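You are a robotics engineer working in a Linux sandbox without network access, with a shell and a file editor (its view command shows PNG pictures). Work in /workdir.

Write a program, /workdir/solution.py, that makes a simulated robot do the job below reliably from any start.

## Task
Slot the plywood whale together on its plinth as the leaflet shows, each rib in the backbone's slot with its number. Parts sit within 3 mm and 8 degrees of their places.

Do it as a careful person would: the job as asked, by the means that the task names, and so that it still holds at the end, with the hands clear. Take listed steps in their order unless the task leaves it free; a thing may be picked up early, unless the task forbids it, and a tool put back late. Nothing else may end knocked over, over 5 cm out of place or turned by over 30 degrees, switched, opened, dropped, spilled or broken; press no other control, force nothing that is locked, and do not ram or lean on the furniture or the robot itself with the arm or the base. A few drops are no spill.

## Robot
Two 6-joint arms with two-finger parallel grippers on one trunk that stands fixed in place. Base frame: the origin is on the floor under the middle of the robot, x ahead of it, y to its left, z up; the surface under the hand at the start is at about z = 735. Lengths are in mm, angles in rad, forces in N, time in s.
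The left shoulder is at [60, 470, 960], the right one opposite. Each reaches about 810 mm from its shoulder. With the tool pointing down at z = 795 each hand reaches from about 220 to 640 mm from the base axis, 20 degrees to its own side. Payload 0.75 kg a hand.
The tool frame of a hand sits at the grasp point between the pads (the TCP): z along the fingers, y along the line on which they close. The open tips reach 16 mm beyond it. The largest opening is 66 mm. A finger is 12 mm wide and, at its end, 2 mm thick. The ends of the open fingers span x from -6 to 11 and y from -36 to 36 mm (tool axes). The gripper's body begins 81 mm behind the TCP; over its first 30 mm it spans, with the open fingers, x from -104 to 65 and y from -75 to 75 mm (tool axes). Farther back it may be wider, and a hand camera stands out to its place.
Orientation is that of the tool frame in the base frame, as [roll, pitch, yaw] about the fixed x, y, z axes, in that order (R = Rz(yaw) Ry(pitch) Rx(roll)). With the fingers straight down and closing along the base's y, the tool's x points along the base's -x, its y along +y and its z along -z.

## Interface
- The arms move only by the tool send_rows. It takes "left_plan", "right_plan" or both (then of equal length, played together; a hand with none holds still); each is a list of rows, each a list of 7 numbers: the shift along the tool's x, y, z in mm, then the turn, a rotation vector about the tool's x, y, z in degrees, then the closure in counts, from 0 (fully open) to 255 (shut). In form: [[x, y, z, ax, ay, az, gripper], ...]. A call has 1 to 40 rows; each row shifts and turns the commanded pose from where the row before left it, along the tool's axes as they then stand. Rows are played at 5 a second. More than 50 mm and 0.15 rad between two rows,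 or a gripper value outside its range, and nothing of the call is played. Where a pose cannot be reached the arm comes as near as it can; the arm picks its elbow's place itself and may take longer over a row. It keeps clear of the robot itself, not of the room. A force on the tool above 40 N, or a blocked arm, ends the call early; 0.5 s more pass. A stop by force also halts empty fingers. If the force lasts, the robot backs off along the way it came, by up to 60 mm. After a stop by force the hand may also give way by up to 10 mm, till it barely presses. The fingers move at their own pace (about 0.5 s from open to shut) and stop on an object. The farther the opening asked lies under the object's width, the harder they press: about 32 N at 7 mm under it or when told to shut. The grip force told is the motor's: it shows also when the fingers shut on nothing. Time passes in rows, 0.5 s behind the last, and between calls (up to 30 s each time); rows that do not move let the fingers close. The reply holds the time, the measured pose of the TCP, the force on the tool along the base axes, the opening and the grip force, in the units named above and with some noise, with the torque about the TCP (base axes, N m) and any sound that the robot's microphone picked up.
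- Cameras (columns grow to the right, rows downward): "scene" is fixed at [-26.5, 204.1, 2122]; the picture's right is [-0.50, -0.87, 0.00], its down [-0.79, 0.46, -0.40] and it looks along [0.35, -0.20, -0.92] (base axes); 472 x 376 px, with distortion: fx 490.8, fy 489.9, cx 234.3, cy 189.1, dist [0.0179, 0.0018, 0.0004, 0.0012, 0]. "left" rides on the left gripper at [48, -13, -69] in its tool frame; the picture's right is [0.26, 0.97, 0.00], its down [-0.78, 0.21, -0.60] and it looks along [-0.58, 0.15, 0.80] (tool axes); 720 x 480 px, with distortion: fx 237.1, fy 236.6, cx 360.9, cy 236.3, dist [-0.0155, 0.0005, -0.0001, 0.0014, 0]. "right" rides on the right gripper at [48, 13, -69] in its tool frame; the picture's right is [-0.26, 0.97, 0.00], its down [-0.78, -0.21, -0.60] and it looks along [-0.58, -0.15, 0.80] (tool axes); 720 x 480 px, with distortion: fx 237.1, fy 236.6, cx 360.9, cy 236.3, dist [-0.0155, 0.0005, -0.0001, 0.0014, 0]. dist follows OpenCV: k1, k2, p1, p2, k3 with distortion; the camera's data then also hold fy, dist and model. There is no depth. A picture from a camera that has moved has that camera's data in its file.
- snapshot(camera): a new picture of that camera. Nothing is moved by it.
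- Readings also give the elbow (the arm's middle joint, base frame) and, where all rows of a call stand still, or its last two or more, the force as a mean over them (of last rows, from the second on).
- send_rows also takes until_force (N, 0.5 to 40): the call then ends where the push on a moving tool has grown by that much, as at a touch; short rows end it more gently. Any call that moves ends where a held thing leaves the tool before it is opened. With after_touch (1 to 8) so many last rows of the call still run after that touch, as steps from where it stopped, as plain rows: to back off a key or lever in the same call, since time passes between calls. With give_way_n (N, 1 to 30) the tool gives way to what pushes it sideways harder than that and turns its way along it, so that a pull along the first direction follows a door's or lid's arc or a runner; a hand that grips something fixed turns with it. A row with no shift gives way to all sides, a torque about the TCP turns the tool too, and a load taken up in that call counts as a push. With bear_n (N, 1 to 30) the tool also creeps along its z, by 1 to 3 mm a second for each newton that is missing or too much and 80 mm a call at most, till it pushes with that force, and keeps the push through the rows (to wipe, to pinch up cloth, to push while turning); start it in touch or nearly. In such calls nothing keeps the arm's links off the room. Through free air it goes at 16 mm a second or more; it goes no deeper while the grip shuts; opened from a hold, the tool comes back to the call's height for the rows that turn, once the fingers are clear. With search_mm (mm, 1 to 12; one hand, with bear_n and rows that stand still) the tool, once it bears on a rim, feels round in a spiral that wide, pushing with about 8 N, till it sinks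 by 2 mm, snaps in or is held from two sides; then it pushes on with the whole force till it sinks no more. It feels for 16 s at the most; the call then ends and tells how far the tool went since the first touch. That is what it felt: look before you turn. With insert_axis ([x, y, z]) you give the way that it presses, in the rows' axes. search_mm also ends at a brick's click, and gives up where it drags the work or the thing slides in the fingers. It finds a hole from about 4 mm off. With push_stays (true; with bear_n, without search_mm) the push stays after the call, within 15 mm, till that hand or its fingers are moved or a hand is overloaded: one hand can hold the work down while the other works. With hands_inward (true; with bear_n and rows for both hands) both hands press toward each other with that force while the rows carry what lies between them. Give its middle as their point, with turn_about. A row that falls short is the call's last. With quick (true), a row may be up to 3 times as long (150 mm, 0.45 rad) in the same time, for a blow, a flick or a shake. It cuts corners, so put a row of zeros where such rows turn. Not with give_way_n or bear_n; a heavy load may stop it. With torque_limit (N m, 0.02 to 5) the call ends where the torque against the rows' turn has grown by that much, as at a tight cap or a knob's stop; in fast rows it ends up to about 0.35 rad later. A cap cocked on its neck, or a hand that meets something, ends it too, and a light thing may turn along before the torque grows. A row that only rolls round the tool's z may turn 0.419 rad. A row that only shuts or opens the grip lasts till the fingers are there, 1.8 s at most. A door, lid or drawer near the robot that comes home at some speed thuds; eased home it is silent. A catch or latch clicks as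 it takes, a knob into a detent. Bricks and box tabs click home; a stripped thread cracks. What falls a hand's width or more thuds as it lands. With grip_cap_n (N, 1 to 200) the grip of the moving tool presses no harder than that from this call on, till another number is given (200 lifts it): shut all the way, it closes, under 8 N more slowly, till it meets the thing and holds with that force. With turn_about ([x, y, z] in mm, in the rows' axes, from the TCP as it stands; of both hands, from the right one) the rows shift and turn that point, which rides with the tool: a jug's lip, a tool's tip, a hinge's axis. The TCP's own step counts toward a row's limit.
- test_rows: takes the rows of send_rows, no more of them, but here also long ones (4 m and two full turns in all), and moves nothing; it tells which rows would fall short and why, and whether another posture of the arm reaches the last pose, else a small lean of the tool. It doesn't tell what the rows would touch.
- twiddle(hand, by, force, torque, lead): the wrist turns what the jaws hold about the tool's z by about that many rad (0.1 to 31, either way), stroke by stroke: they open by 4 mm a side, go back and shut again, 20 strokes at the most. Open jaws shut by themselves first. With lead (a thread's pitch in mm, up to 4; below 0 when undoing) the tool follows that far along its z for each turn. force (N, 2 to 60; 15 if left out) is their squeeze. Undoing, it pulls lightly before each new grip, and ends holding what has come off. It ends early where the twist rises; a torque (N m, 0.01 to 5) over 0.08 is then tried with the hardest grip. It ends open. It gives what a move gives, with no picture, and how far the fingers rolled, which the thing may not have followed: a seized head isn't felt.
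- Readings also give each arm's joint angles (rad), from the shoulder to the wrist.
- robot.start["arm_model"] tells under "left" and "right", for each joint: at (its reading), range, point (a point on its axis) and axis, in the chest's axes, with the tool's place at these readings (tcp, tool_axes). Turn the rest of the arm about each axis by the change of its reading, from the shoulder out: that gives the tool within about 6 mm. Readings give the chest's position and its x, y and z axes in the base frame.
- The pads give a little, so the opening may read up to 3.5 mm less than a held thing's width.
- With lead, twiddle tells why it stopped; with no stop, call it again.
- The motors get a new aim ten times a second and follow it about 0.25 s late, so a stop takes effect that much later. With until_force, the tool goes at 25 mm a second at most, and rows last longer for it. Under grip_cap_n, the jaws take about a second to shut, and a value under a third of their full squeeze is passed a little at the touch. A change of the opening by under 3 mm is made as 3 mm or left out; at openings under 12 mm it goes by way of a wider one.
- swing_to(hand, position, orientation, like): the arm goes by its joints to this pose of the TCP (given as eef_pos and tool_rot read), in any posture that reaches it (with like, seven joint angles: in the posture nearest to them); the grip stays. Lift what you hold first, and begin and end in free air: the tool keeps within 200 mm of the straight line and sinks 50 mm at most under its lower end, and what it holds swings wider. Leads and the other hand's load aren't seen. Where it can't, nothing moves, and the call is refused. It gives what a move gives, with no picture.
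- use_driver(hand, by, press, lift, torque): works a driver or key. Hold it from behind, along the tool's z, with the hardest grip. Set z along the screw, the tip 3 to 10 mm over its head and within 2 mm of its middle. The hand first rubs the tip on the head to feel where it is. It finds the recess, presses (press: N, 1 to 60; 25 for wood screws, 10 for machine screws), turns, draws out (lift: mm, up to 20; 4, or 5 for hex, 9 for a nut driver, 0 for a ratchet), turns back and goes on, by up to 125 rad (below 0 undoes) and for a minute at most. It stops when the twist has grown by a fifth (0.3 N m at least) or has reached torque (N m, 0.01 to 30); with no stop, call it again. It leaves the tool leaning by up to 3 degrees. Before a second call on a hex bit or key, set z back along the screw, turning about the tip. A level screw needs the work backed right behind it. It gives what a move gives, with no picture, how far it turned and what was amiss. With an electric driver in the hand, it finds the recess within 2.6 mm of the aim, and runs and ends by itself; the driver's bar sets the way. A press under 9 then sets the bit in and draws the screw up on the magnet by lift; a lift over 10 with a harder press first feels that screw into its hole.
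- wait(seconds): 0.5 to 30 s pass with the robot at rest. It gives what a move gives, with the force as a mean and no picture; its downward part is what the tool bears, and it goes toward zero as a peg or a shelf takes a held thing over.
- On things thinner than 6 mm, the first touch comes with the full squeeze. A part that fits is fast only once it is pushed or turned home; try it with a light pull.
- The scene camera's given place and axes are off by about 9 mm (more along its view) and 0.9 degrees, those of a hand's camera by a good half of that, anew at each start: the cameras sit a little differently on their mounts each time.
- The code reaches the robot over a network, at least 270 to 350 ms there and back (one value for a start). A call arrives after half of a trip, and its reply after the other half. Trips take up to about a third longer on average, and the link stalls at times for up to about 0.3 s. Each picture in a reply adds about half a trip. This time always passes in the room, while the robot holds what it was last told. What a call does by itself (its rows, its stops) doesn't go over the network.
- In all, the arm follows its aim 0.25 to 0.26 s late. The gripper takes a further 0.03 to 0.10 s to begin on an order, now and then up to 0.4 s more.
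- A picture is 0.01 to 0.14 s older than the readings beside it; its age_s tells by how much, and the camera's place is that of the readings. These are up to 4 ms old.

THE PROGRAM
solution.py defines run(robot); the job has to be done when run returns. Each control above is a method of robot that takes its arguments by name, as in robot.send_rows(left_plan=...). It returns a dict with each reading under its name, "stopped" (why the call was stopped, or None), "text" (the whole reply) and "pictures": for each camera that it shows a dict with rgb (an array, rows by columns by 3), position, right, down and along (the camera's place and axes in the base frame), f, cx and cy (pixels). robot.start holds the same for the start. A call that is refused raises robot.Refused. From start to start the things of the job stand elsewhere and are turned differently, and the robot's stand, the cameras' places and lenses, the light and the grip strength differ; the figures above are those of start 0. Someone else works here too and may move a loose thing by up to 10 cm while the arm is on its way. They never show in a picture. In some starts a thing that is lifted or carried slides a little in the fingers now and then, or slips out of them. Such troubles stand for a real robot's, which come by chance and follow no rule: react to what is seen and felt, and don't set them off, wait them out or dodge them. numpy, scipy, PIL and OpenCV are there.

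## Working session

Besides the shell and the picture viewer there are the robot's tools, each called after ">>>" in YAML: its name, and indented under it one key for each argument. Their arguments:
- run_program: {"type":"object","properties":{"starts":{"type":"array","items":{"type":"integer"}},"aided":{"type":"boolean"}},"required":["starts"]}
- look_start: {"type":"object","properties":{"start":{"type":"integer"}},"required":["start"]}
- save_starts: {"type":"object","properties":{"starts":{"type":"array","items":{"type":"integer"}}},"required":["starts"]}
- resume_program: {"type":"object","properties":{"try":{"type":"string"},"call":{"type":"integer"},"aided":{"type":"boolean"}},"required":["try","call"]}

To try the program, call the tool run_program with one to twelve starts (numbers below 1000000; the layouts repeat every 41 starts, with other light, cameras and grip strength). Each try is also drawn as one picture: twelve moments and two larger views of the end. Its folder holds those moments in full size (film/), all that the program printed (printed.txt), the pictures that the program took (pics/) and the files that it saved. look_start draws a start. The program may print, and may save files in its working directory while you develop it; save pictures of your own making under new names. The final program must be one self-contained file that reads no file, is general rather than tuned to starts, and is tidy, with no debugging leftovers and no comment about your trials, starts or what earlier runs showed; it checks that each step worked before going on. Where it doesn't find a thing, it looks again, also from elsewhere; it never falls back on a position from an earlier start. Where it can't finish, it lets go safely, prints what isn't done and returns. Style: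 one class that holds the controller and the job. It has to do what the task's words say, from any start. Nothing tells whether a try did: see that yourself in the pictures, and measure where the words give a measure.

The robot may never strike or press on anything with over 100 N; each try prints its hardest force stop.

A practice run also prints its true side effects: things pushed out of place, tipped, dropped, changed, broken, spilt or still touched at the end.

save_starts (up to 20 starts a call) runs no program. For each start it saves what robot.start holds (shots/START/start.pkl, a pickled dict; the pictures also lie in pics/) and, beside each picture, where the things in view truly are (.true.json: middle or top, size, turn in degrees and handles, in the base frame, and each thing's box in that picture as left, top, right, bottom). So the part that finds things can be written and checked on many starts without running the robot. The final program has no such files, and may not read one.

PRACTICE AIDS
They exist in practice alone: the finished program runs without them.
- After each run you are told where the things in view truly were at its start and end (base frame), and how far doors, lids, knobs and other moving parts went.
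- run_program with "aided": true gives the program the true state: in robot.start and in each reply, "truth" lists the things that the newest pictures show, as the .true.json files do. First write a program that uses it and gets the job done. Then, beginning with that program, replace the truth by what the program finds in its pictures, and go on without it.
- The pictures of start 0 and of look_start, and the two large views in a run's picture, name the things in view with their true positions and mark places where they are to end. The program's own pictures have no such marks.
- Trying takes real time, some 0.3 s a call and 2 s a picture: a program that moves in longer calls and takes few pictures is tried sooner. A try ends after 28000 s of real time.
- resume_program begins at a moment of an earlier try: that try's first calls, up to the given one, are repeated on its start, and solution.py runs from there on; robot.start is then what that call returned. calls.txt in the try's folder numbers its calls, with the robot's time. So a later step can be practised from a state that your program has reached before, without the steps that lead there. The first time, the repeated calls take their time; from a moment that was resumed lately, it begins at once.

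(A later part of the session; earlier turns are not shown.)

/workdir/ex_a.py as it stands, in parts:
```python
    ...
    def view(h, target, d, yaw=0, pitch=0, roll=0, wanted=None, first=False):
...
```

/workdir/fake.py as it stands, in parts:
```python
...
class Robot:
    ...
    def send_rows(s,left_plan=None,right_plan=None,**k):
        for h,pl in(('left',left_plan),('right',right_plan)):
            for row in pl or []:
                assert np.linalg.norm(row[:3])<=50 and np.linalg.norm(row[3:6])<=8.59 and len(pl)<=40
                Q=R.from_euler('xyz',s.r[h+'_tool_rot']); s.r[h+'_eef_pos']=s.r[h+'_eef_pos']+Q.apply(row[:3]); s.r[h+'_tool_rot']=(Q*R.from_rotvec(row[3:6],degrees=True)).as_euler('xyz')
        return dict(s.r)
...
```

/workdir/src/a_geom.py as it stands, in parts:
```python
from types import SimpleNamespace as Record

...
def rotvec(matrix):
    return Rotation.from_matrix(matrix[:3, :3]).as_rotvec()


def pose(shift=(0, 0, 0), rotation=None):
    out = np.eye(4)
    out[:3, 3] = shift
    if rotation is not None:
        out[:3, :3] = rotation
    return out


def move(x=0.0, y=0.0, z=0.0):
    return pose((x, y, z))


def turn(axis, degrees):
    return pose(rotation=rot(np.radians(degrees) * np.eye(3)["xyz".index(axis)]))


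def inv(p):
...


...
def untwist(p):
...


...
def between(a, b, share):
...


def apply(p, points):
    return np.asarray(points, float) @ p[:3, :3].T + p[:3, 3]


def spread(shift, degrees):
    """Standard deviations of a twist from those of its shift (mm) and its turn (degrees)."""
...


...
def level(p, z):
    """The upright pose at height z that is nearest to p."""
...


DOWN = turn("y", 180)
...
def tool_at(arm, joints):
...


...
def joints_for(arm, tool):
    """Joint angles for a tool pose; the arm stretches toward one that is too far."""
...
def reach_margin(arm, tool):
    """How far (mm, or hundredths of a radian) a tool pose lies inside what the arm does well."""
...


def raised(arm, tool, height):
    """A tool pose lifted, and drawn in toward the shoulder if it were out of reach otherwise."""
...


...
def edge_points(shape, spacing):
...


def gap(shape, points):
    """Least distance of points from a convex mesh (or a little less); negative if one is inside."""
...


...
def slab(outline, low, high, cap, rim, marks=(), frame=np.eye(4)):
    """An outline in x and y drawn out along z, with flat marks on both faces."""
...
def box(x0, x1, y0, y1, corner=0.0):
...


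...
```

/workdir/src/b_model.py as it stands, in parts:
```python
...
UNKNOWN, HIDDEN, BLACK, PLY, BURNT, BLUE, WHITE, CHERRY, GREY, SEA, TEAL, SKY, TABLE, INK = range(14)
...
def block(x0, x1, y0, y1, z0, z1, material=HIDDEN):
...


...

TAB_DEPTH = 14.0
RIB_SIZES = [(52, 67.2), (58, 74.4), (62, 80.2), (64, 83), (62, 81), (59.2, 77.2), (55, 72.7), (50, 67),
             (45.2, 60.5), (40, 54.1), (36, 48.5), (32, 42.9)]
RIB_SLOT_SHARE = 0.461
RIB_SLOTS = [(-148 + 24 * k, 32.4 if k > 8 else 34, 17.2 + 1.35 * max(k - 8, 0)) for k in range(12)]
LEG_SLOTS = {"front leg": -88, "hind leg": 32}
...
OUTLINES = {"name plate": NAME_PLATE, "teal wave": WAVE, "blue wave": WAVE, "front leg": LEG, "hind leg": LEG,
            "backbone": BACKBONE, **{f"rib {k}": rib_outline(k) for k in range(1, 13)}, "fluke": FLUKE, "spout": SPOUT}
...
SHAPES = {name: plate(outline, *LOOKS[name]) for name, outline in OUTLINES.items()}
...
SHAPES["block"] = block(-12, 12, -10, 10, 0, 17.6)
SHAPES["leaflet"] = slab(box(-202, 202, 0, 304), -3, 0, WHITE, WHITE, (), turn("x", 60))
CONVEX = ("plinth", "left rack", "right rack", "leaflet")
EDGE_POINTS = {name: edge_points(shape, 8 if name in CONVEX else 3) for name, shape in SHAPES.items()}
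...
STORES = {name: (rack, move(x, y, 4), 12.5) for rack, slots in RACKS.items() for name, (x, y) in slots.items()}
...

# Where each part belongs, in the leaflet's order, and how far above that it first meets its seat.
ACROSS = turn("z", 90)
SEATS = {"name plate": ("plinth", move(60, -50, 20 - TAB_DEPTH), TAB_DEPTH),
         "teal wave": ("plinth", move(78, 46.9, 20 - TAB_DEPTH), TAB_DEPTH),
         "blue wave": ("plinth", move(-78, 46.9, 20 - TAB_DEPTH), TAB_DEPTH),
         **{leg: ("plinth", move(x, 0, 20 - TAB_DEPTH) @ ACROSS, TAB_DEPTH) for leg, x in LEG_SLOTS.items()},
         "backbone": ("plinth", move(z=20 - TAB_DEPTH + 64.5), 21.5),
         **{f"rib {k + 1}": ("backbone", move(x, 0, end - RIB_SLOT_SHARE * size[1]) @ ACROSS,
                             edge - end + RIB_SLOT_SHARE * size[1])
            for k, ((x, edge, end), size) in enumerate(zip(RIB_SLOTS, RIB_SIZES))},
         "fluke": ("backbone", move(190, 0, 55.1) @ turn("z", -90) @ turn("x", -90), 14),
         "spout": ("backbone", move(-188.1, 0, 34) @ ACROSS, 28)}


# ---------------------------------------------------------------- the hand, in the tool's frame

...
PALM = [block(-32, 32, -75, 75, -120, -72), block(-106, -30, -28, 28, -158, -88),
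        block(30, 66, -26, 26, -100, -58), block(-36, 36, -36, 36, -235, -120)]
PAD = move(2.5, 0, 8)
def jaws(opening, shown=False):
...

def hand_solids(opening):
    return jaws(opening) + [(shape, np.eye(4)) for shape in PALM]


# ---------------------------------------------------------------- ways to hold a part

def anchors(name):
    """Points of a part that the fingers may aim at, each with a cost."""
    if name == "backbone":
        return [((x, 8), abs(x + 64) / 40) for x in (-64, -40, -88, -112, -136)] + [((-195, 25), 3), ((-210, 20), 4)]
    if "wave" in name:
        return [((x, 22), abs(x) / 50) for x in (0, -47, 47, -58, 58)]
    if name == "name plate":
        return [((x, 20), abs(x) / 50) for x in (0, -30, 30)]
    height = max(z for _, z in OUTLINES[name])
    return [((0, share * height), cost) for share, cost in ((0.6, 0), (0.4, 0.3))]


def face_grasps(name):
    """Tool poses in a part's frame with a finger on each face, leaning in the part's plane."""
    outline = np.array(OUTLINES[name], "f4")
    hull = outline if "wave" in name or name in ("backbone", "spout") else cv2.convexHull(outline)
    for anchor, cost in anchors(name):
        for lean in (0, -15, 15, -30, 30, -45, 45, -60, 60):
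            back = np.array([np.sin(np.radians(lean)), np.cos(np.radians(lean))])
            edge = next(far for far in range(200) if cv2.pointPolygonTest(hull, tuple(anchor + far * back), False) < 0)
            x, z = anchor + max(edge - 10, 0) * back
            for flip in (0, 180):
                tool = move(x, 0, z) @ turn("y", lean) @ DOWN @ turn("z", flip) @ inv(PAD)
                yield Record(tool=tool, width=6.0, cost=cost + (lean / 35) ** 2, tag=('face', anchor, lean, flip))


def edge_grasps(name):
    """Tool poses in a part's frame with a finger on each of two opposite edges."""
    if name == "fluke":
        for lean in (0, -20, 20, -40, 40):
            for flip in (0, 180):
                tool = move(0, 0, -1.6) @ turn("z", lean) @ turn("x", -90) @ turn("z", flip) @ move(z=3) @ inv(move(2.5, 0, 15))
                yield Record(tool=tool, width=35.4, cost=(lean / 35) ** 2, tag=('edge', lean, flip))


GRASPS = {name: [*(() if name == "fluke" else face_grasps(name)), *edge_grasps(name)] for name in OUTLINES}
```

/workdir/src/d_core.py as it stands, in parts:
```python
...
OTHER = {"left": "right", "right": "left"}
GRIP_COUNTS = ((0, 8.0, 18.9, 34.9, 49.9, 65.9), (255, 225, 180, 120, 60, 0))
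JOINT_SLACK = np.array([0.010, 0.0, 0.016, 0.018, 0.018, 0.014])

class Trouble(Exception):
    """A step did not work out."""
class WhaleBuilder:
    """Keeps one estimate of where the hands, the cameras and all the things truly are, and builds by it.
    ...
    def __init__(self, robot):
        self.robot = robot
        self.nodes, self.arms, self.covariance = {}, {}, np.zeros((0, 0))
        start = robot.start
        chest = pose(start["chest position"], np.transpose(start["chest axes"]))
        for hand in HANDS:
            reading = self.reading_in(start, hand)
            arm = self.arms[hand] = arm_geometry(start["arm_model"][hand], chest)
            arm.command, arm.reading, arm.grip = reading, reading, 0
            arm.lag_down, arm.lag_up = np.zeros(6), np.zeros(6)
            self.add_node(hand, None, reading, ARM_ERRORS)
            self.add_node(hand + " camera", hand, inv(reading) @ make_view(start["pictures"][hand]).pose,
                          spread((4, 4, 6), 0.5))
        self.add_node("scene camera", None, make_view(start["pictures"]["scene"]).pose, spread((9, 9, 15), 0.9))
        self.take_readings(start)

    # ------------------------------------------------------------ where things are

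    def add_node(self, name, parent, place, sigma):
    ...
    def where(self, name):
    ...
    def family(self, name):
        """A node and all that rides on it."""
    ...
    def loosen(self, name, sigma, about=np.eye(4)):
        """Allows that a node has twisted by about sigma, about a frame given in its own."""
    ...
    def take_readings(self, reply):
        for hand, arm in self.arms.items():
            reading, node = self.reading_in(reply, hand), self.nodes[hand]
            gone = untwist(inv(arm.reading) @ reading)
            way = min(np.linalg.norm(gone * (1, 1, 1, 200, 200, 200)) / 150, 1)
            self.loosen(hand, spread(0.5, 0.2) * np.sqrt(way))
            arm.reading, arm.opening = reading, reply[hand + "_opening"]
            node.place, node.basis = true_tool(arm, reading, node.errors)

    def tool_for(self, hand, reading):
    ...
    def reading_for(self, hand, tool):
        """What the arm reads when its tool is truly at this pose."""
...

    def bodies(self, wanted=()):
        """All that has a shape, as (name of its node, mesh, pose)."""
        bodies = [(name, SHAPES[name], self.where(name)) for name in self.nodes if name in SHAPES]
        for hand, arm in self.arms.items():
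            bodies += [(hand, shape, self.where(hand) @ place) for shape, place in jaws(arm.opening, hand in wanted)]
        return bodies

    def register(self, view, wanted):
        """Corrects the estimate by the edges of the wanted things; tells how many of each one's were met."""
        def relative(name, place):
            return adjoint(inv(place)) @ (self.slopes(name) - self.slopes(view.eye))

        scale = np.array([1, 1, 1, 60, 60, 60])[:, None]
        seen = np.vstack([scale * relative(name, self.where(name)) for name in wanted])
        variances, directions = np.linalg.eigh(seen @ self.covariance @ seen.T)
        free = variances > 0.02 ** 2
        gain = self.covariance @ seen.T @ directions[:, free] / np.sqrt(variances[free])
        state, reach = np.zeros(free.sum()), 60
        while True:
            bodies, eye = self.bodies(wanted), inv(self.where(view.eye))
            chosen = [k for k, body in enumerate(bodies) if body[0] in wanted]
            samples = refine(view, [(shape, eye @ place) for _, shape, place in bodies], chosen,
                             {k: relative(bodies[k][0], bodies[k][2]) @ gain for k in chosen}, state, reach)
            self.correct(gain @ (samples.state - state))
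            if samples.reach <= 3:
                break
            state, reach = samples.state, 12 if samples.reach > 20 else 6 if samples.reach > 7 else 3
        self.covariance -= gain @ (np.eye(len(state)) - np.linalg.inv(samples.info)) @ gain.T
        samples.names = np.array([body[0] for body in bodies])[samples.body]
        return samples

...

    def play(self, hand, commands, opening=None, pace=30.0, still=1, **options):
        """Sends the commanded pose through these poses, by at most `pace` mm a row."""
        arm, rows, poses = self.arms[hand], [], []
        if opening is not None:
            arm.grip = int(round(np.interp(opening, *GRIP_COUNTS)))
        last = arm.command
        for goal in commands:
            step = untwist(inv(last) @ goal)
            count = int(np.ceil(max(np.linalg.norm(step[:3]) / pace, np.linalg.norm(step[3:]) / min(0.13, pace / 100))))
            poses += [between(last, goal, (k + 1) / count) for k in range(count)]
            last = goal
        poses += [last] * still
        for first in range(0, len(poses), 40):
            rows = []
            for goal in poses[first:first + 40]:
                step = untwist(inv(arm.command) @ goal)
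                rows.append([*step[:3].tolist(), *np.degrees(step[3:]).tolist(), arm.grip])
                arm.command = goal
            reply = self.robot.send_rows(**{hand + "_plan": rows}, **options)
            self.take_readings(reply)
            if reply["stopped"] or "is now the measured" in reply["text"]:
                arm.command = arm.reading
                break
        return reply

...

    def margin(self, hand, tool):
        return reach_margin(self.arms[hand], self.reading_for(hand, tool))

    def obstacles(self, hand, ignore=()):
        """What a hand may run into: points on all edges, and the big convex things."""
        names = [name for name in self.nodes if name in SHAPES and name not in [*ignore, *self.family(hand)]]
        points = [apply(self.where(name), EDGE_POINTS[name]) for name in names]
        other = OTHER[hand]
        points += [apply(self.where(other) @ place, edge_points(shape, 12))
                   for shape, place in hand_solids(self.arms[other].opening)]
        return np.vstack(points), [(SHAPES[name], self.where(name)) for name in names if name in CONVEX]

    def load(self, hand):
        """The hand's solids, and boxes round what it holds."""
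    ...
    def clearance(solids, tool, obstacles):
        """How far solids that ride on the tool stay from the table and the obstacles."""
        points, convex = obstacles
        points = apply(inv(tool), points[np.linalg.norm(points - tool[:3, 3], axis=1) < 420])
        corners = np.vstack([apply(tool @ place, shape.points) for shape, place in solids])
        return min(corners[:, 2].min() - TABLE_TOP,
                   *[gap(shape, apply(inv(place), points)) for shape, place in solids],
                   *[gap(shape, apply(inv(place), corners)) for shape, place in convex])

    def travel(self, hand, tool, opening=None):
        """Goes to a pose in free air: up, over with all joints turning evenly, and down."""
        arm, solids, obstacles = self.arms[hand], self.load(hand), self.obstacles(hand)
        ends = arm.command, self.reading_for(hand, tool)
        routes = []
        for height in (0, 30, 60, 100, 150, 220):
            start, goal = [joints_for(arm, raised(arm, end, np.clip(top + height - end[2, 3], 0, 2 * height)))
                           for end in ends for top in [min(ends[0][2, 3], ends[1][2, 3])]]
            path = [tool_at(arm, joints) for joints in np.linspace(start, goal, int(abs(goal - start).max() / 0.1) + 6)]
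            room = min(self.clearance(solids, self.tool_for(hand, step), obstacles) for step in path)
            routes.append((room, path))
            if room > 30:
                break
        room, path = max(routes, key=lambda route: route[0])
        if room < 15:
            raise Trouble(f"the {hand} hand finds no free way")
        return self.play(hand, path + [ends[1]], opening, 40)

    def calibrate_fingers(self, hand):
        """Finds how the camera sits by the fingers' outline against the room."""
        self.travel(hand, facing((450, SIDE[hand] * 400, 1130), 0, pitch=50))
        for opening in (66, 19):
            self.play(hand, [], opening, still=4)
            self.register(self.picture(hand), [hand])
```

View /workdir/v/a.png

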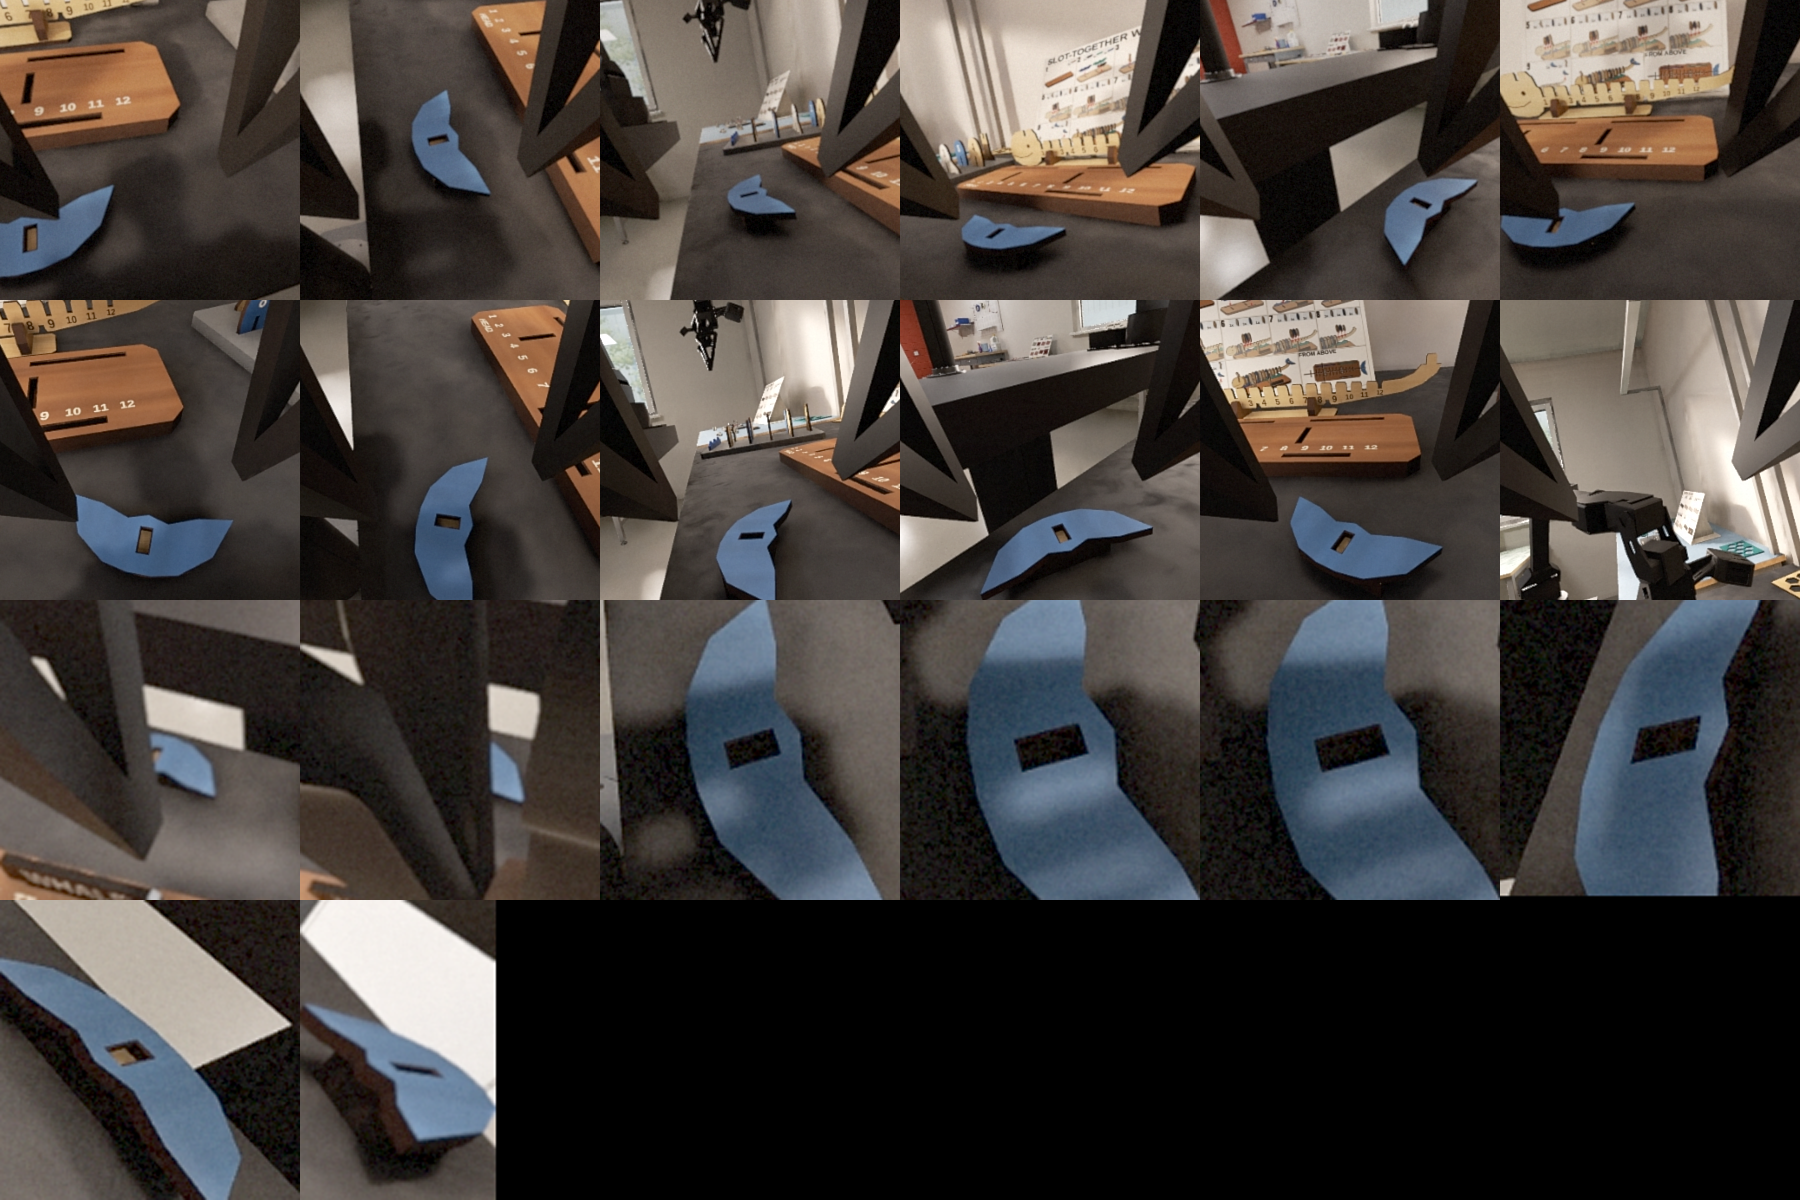

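```bash
cd /workdir && cp -r src old/src_v1 && python - <<'E'
s=open('src/b_model.py').read()
s=s.replace('TAB_DEPTH = 14.0\n','TAB_DEPTH = 14.0\n')
a=s.index('# Where each part belongs'); b=s.index('# ---------------------------------------------------------------- the hand')
s=s[:a]+'''# Where each part belongs, in the leaflet's order, and how far above that it first meets its seat.
ACROSS = turn("z", 90)
SEATS = {"name plate": ("plinth", move(60, -50, 8), 12),
         "teal wave": ("plinth", move(78, 46.9, 8), 12),
         "blue wave": ("plinth", move(-78, 46.9, 8), 12),
         **{leg: ("plinth", move(x, 0, 8) @ ACROSS, 12) for leg, x in LEG_SLOTS.items()},
         "backbone": ("plinth", move(z=71.8), 22),
         **{f"rib {k + 1}": ("backbone", move(x, 0, end - RIB_SLOT_SHARE * size[1]) @ ACROSS,
                             edge - end + RIB_SLOT_SHARE * size[1])
            for k, ((x, edge, end), size) in enumerate(zip(RIB_SLOTS, RIB_SIZES))},
         "fluke": ("backbone", move(190, 0, 55.1) @ turn("z", -90) @ turn("x", -90), 14),
         "spout": ("backbone", move(-188.1, 0, 32) @ ACROSS, 30)}


'''+s[b:]
s=s.replace('''SHAPES["leaflet"] = slab(box(-202, 202, 0, 304), -3, 0, WHITE, WHITE, (), turn("x", 60))
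CONVEX = ("plinth", "left rack", "right rack", "leaflet")''','''SHAPES["leaflet"] = slab(box(-280, 280, 0, 304), -100, 0, HIDDEN, HIDDEN, (), turn("x", 60))
SHAPES["trunk"] = block(-200, 175, -600, 600, -300, -108)
CONVEX = ("plinth", "left rack", "right rack", "leaflet", "trunk")''')
a=s.index('# ---------------------------------------------------------------- ways to hold')
s=s[:a]+'''# ---------------------------------------------------------------- ways to hold a part

def face_anchors(name):
    """Points of a part that the fingers may aim at, each with a cost."""
    if name == "backbone":
        return [((x, 8), abs(x + 64) / 40) for x in (-64, -40, -88, -112, -136)] + [((-195, 25), 4)]
    if "wave" in name:
        return [((x, 22), abs(x) / 50) for x in (0, -47, 47)]
    if name == "name plate":
        return [((x, 20), abs(x) / 50) for x in (0, -30, 30)]
    if name == "fluke":
        return [((x, 4), 1) for x in (-30, 30)]
    height = max(z for _, z in OUTLINES[name])
    return [((0, share * height), cost) for share, cost in ((0.6, 0), (0.4, 0.3))]


def face_grasps(name):
    """Pad poses in a part's frame with a finger on each face, leaning in the part's plane."""
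    outline = np.array(OUTLINES[name], "f4")
    hull = cv2.convexHull(outline) if "leg" in name or "rib" in name and name != "rib 3" else outline
    for anchor, cost in face_anchors(name):
        for lean in (0, -15, 15, -30, 30, -45, 45, -60, 60, -75, 75, -105, 105):
            back = np.array([np.sin(np.radians(lean)), np.cos(np.radians(lean))])
            edge = max(far for far in range(-20, 80) if cv2.pointPolygonTest(hull, tuple(anchor + far * back), False) >= 0)
            for depth, more in ((9, 0), (5.5, 1.5)):
                x, z = anchor + (edge - depth) * back
                yield move(x, 0, z) @ turn("y", lean) @ DOWN, 6.0, 22.0, cost + more + (lean / 35) ** 2


def edge_grasps(name):
    """Pad poses in a part's frame with a finger on each of two opposite edges, tilted out of its plane."""
    if name == "fluke":
        for tilt in (0, -20, 20, -40, 40):
            for cant in (0, 13, 26):
                sin, cos = np.sin(np.radians(cant)), np.cos(np.radians(cant))
                pad = move(z=-1.6) @ turn("x", -90 - cant) @ turn("y", tilt) @ move(z=abs(17.7 * sin - 3 * cos) - 5.5)
                yield pad, 35.4 * cos + 6 * sin, 12.0, (tilt / 35) ** 2 + cant / 6
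        return
    if name == "backbone":
        holds = [(x, 31, 41.7, 2.4, 4 + abs(x + 64) / 40) for x in (-52, -76, -28, -100, -124)]
    elif "leg" in name:
        holds = [(0, 76, 27.1, 14, 1.5)]
    elif "rib" in name and name != "rib 3":
        width, height = RIB_SIZES[int(name[4:]) - 1]
        holds = [(0, 0.47 * height + up, width - abs(up) / 10, min(12, 66 - width), 3 + abs(up) / 8) for up in (2, 12, -10)]
    else:
        holds = []
    for x, z, width, slack, cost in holds:
        for tilt in (0, -12, 12, -24, 24, -36, 36, -50, 50, -70, 70):
            yield move(x, 0, z) @ turn("x", tilt) @ ACROSS @ DOWN, width, slack, cost + (tilt / 35) ** 2


def grasps_of(name):
    """Each way to hold a part: the tool's pose in its frame, the width held and the room to open beyond that."""
    for pad, width, slack, cost in [*face_grasps(name), *edge_grasps(name)]:
        for flip in (0, 180):
            tool = pad @ turn("z", flip) @ inv(PAD)
            if min(gap(shape, apply(inv(tool @ place), EDGE_POINTS[name])) for shape, place in hand_solids(width + 2)) > -0.3:
                yield Record(tool=tool, width=width, slack=slack, cost=cost)


GRASPS = {name: list(grasps_of(name)) for name in OUTLINES}
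'''
open('src/b_model.py','w').write(s)

s=open('src/d_core.py').read()
s=s.replace('JOINT_SLACK = np.array([0.010, 0.0, 0.016, 0.018, 0.018, 0.014])','BACKLASH = np.array([0.0015, 0.009, 0.0035, 0.0015, 0.002, 0.001])\nUP = np.array([0.0, 0.0, 1.0])')
s=s.replace('''            arm.command, arm.reading, arm.grip = reading, reading, 0
            arm.lag_down, arm.lag_up = np.zeros(6), np.zeros(6)
''','''            arm.command, arm.reading, arm.grip, arm.trend, arm.grasp = reading, reading, 0, np.zeros(6), None
''')
s=s.replace('''        self.take_readings(start)

''','''        self.add_node("trunk", None, chest, np.zeros(6))
        self.take_readings(start)

''',1)
a=s.index('    def bodies(self'); b=s.index('    def register(self')
s=s[:a]+'''    def bodies(self, view, wanted):
        """All that may show in a view, as (name of its node, mesh, pose)."""
        bodies = [(name, SHAPES[name], self.where(name)) for name in self.nodes if name in SHAPES and name != "leaflet"]
        for hand, arm in self.arms.items():
            own = view.eye in self.family(hand)
            solids = jaws(arm.opening, hand in wanted) if own else hand_solids(arm.opening)
            bodies += [(hand, shape, self.where(hand) @ place) for shape, place in solids]
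        return bodies

'''+s[b:]
s=s.replace('self.bodies(wanted), inv','self.bodies(view, wanted), inv')
a=s.index('    def play(self'); b=s.index('    def margin(self')
s=s[:a]+'''    def play(self, hand, commands, opening=None, pace=30.0, still=2):
        """Sends the commanded pose through these poses, by at most `pace` mm a row."""
        arm, poses = self.arms[hand], []
        if opening is not None:
            arm.grip = int(round(np.interp(opening, *GRIP_COUNTS)))
        last = arm.command
        for goal in commands:
            step = untwist(inv(last) @ goal)
            count = int(np.ceil(max(np.linalg.norm(step[:3]) / pace, np.linalg.norm(step[3:]) / min(0.13, pace / 100))))
            poses += [between(last, goal, (k + 1) / count) for k in range(count)]
            arm.trend = np.clip(arm.trend + (joints_for(arm, goal) - joints_for(arm, last)) / BACKLASH, -1, 1)
            last = goal
        poses += [last] * still
        for first in range(0, len(poses), 40):
            rows = []
            for goal in poses[first:first + 40]:
                step = untwist(inv(arm.command) @ goal)
                rows.append([*step[:3].tolist(), *np.degrees(step[3:]).tolist(), arm.grip])
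                arm.command = goal
            reply = self.robot.send_rows(**{hand + "_plan": rows})
            self.take_readings(reply)
            if reply["stopped"] or "out of reach" in reply["text"]:
                arm.command = arm.reading
                raise Trouble(f"the {hand} arm stopped short")

    def steer(self, hand, tool, pace=6.0):
        """Moves the command on by what the arm lacks of a true pose, and through the play of joints that turn back."""
        arm = self.arms[hand]
        lack = joints_for(arm, self.reading_for(hand, tool)) - joints_for(arm, arm.reading)
        play = (np.clip(arm.trend + lack / 0.003, -1, 1) - arm.trend) * BACKLASH
        self.play(hand, [tool_at(arm, joints_for(arm, arm.command) + lack + play)], pace=pace)

    def line_up(self, hand, focus, goal, way, tolerance):
        """Brings a frame that rides on the tool onto the line through its goal, within the tolerance (mm)."""
        for _ in range(6):
            now = self.where(hand) @ focus
            miss = goal[:3, 3] - now[:3, 3]
            along = miss @ way
            if max(np.linalg.norm(miss - along * way), -along / 2, np.degrees(np.linalg.norm(rotvec(inv(now) @ goal)))) < tolerance:
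                return
            self.steer(hand, move(*(-max(along, 0) * 0.6 * way)) @ between(now, goal, 0.75) @ inv(focus))

    def advance(self, hand, focus, goal, way, stride=4.0, push=8.0):
        """Takes a frame that rides on the tool along `way` to its goal, stride by stride.

        It ends early once the command has run `push` mm farther than the arm; gives that strain.
        """
        strain = 0.0
        for _ in range(60):
            now = self.where(hand) @ focus
            miss = goal[:3, 3] - now[:3, 3]
            step = min(miss @ way, stride)
            if step < 0.8 or strain > push:
                break
            aside = miss - (miss @ way) * way
            aim = pose(now[:3, 3] + step * way + 0.6 * aside, between(now, goal, 0.3)[:3, :3])
            self.steer(hand, aim @ inv(focus), max(stride / 2, 2.5))
            strain = max(0.0, strain + step - ((self.where(hand) @ focus)[:3, 3] - now[:3, 3]) @ way)
        return strain

    def back_off(self, hand, way, careful, farther=0.0):
        """Draws the hand out along `way`, in small strides for the first stretch."""
        start = self.where(hand)
        strain = self.advance(hand, PAD, move(*(careful * way)) @ start @ PAD, way, 5, 16)
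        if strain > 16:
            raise Trouble(f"the {hand} hand is held back")
        if farther:
            self.steer(hand, raised(self.arms[hand], move(*((careful + farther) * way)) @ start, 0), 15)

'''+s[b:]
s=s.replace('''        other = OTHER[hand]
        points += [apply(self.where(other) @ place, edge_points(shape, 12))
                   for shape, place in hand_solids(self.arms[other].opening)]
        return np.vstack(points), [(SHAPES[name], self.where(name)) for name in names if name in CONVEX]
''','''        other = OTHER[hand]
        if other not in ignore:
            points.append(apply(self.where(other), hand_points(self.arms[other].opening)))
        return np.vstack(points), [(SHAPES[name], self.where(name)) for name in names if name in CONVEX]
''')
s=s.replace('''        corners = np.vstack([apply(tool @ place, shape.points) for shape, place in solids])''','''        corners = np.vstack([apply(tool @ place, shape.points) for shape, place in solids])''')
a=s.index('    def travel(self'); b=s.index('    def calibrate_fingers')
s=s[:a]+'''    def travel(self, hand, tool, opening=None):
        """Goes to a pose in free air: up, over with all joints turning evenly, and down."""
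        arm, solids, obstacles = self.arms[hand], self.load(hand), self.obstacles(hand)
        ends = arm.command, self.reading_for(hand, tool)
        routes = []
        for height in (0, 30, 60, 100, 150, 220):
            top = min(end[2, 3] for end in ends) + height
            start, goal = [raised(arm, end, max(top - end[2, 3], 0)) for end in ends]
            first, last = joints_for(arm, start), joints_for(arm, goal)
            path = [between(ends[0], start, 0.5),
                    *[tool_at(arm, joints) for joints in np.linspace(first, last, int(abs(last - first).max() / 0.08) + 6)],
                    between(goal, ends[1], 0.5), ends[1]]
            room = min(self.clearance(solids, self.tool_for(hand, step), obstacles)
                       + max(0, 25 - min(apart(step, end) for end in ends) / 2) for step in path)
            routes.append((room, path))
            if room > 30:
                break
        room, path = max(routes, key=lambda route: route[0])
        if room < 15:
            raise Trouble(f"the {hand} hand finds no free way")
        self.play(hand, path, opening, 40)

'''+s[b:]
s=s.replace('''            if reply["stopped"] or "is now the measured" in reply["text"]:''','XXX')
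open('src/d_core.py','w').write(s)

s=open('src/a_geom.py').read()
s=s.replace('''def apply(p, points):''','''def apart(a, b):
    """How far two poses differ, in mm at a hand's length from their origin."""
    return np.linalg.norm(untwist(inv(a) @ b) * (1, 1, 1, 150, 150, 150))


def apply(p, points):''')
open('src/a_geom.py','w').write(s)
s=open('src/d_core.py').read()
s=s.replace('''            gone = untwist(inv(arm.reading) @ reading)
            way = min(np.linalg.norm(gone * (1, 1, 1, 200, 200, 200)) / 150, 1)
            self.loosen(hand, spread(0.5, 0.2) * np.sqrt(way))
''','''            self.loosen(hand, spread(0.5, 0.2) * np.sqrt(min(apart(arm.reading, reading) / 150, 1)))
''')
open('src/d_core.py','w').write(s)
s=open('src/b_model.py').read()
s=s.replace('''    return jaws(opening) + [(shape, np.eye(4)) for shape in PALM]
''','''    return jaws(opening) + [(shape, np.eye(4)) for shape in PALM]


@lru_cache(maxsize=64)
def hand_points(opening):
    return np.vstack([apply(place, edge_points(shape, 8)) for shape, place in hand_solids(opening)])
''')
open('src/b_model.py','w').write(s)
s=open('src/a_geom.py').read()
s=s.replace('from types import','from functools import lru_cache\nfrom heapq import heappop, heappush\nfrom types import')
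open('src/a_geom.py','w').write(s)
E
cat > src/e_plan.py <<'E'

    # ------------------------------------------------------------ planning

    def seat(self, name):
        parent, place, _ = SEATS[name]
        return self.where(parent) @ place

    def efforts(self, hand, name, grasps, place, lift, most_slack):
        """What it costs the hand to work with each grasp when the part is at this place; infinite where it cannot."""
        obstacles, costs = self.obstacles(hand, [name, OTHER[hand]]), np.full(len(grasps), np.inf)
        for k, grasp in enumerate(grasps):
            tool = place @ grasp.tool
            if tool[2, 2] > -0.2 or reach_margin(self.arms[hand], tool) < -30:
                continue
            reach = min(self.margin(hand, move(z=z) @ tool) for z in (0, lift))
            if reach > 0:
                room = self.clearance(hand_solids(grasp.width + min(grasp.slack, most_slack)), tool, obstacles)
                if room > 1.5:
                    costs[k] = 12 / (reach + 2) + 6 / room
        return costs

    def meeting(self, grasps):
        """A place in the air where each hand can hold a part by its grasp, or None."""
        left, right = grasps["left"], grasps["right"]
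        if left.tool[:3, 2] @ right.tool[:3, 2] > 0.35:
            return None
        for a, b in ((left, right), (right, left)):
            points = apply(inv(a.tool) @ b.tool, hand_points(b.width + min(b.slack, 12)))
            if any(gap(shape, apply(inv(place), points)) < 6 for shape, place in hand_solids(a.width + min(a.slack, 12))):
                return None
        directions = [right.tool[:3, 2] - left.tool[:3, 2], right.tool[:3, 2] + left.tool[:3, 2] + 1e-3 * left.tool[:3, 0]]
        middle, places = (left.tool[:3, 3] + right.tool[:3, 3]) / 2, []
        for pitch in (0, 25, 50, 75, 100):
            for skew in (0, -25, 25):
                aim = (turn("z", skew) @ turn("y", -pitch))[:3, :3]
                rotation = Rotation.align_vectors([aim[:, 1], -aim[:, 2]], directions, [np.inf, 1])[0].as_matrix()
                place = pose((350 + pitch, 0, 960), rotation) @ move(*-middle)
                places.append((min(self.margin(hand, place @ grasps[hand].tool @ move(z=z))
                                   for hand in HANDS for z in (0, -60)), place))
        reach, place = max(places, key=lambda entry: entry[0])
        return place if reach > 8 else None

    def plan(self, name):
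        """The cheapest chain of grasps that brings a part, from hand to hand, to its seat.

        Gives the chain as (hand, grasp, place of the hand-over), and how the part is turned in its seat.
        """
        grasps, holder, queue = GRASPS[name], self.nodes[name].parent, []
        if holder in HANDS:
            grasps = [Record(**{**vars(self.arms[holder].grasp), "tool": inv(self.nodes[name].place)}), *grasps]
            queue.append((0, 0, ((holder, 0),)))
        else:
            for hand in HANDS:
                for k, cost in enumerate(self.efforts(hand, name, grasps, self.where(name), 25, 16)):
                    if cost < np.inf:
                        heappush(queue, (0, cost + grasps[k].cost, ((hand, k),)))
        turns = [np.eye(4)] if name in ("backbone", "fluke", "name plate") else [np.eye(4), turn("z", 180)]
        seating = {hand: np.array([self.efforts(hand, name, grasps, self.seat(name) @ turned, SEATS[name][2] + 8, 7)
                                   for turned in turns]) for hand in HANDS}
        best, reached = (np.inf, None), {}
        while queue and queue[0][0] < best[0]:
            _, cost, chain = heappop(queue)
            hand, k = chain[-1]
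            if (hand, k) in reached:
                continue
            place = self.meeting({h: grasps[j] for h, j in chain[-2:]}) if len(chain) > 1 else np.eye(4)
            if place is None:
                continue
            reached[hand, k] = place
            best = min(best, (cost + seating[hand][:, k].min(), chain), key=lambda entry: entry[0])
            for j, onward in enumerate(seating[OTHER[hand]].min(0)):
                total = cost + HAND_OVER_COST + grasps[j].cost
                if len(chain) < 4 and total < best[0]:
                    heappush(queue, (total + min(onward, HAND_OVER_COST), total, (*chain, (OTHER[hand], j))))
        if best[1] is None:
            raise Trouble(f"no hand can bring the {name} to its seat")
        hand, k = best[1][-1]
        self.plan_cost = best[0]
        return [(h, grasps[j], reached[h, j]) for h, j in best[1]], turns[seating[hand][:, k].argmin()]
E
sed -i 's/^UP = np.array(\[0.0, 0.0, 1.0\])/UP = np.array([0.0, 0.0, 1.0])\nHAND_OVER_COST = 8.0/' src/d_core.py
mv src/e_job.py old/e_job1.py
cat > src/f_job.py <<'E'

    # ------------------------------------------------------------ the job

    @staticmethod
    def play_of(name):
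        if name == "fluke":
            return spread((1, 0.3, 1), (0.5, 2, 0.5))
        if name == "backbone":
            return spread((1, 0.2, 0.3), (0.7, 0.15, 0.15))
        return spread((0.3, 0.15, 0.2), (0.7, 0.4, 0.25))
E
cat > pl.py <<'E'
from dev import *
import time
W=pickle.load(open('worlds.pkl','rb'))
class R: pass
def world(s):
    r=R(); r.start=start(s); b=WhaleBuilder(r)
    for n,p in W[s].items():
        if n=='leaflet': p=W[s]['rest']@move(0,28)
        b.add_node(n,None,level(p,735),np.zeros(6))
    for part,(store,spot,_) in STORES.items(): b.add_node(part,store,spot,np.zeros(6))
    return b
def gname(g):
    p=g.tool@PAD; z=p[:3,2]
    return ('F%d'%round(np.degrees(np.arctan2(-z[0],-z[2]))) if g.width==6 else 'E%d'%round(np.degrees(np.arctan2(z[1],-z[2]))))+'@%d,%d'%(p[0,3],p[2,3])
if __name__=='__main__':
    if len(sys.argv)<2: print({n:len(g) for n,g in GRASPS.items()})
    for s in map(int,sys.argv[1:]):
        b=world(s); t=time.time(); out=[]
        for name in SEATS:
            try:
                chain,turned=b.plan(name)
                if b.plan_cost>5 or len(chain)>1: out.append(f"{name}[{b.plan_cost:.0f}] "+'>'.join(h[0]+gname(g) for h,g,_ in chain))
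            except Trouble as e: out.append('!!!'+name); turned=np.eye(4)
            b.nodes[name].parent=SEATS[name][0]; b.nodes[name].place=SEATS[name][1]@turned
        print(s,round(time.time()-t),' | '.join(out),flush=True)
E
time python pl.py; export OMP_NUM_THREADS=1; time python pl.py 8 7
```

```text
{'name plate': 156, 'teal wave': 140, 'blue wave': 140, 'front leg': 126, 'hind leg': 126, 'backbone': 182, 'rib 1': 170, 'rib 2': 170, 'rib 3': 104, 'rib 4': 170, 'rib 5': 170, 'rib 6': 170, 'rib 7': 170, 'rib 8': 170, 'rib 9': 170, 'rib 10': 170, 'rib 11': 170, 'rib 12': 170, 'fluke': 130, 'spout': 104}
8 32 blue wave[5] lF15@48,27 | rib 9[5] rE-12@0,30 | rib 10[5] rE-12@0,27 | rib 11[6] rF45@9,29 | rib 12[6] rE-12@0,32 | fluke[9] rE64@0,-1
7 32 name plate[6] rF45@37,27 | teal wave[18] rF-30@-2,25>lF45@48,23 | hind leg[37] rE50@0,76>lF-75@-13,38>rF45@13,47>lF-30@-10,69 | rib 4[6] lE24@0,41 | rib 5[6] lE12@0,40 | rib 7[14] rF30@14,55>lF-45@-13,57 | rib 8[45] rE24@0,43>lF-105@-15,22>rF45@11,51>lF-30@-13,50 | rib 9[17] rF45@14,38>lF-30@-13,47 | rib 10[15] rF15@5,42>lF-60@-11,28 | rib 11[14] rF60@12,26 | rib 12[10] rF45@10,27
real	0m1.236s
user	0m1.368s
sys	0m0.039s

real	1m5.815s
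user	1m5.650s
sys	0m0.046s
```

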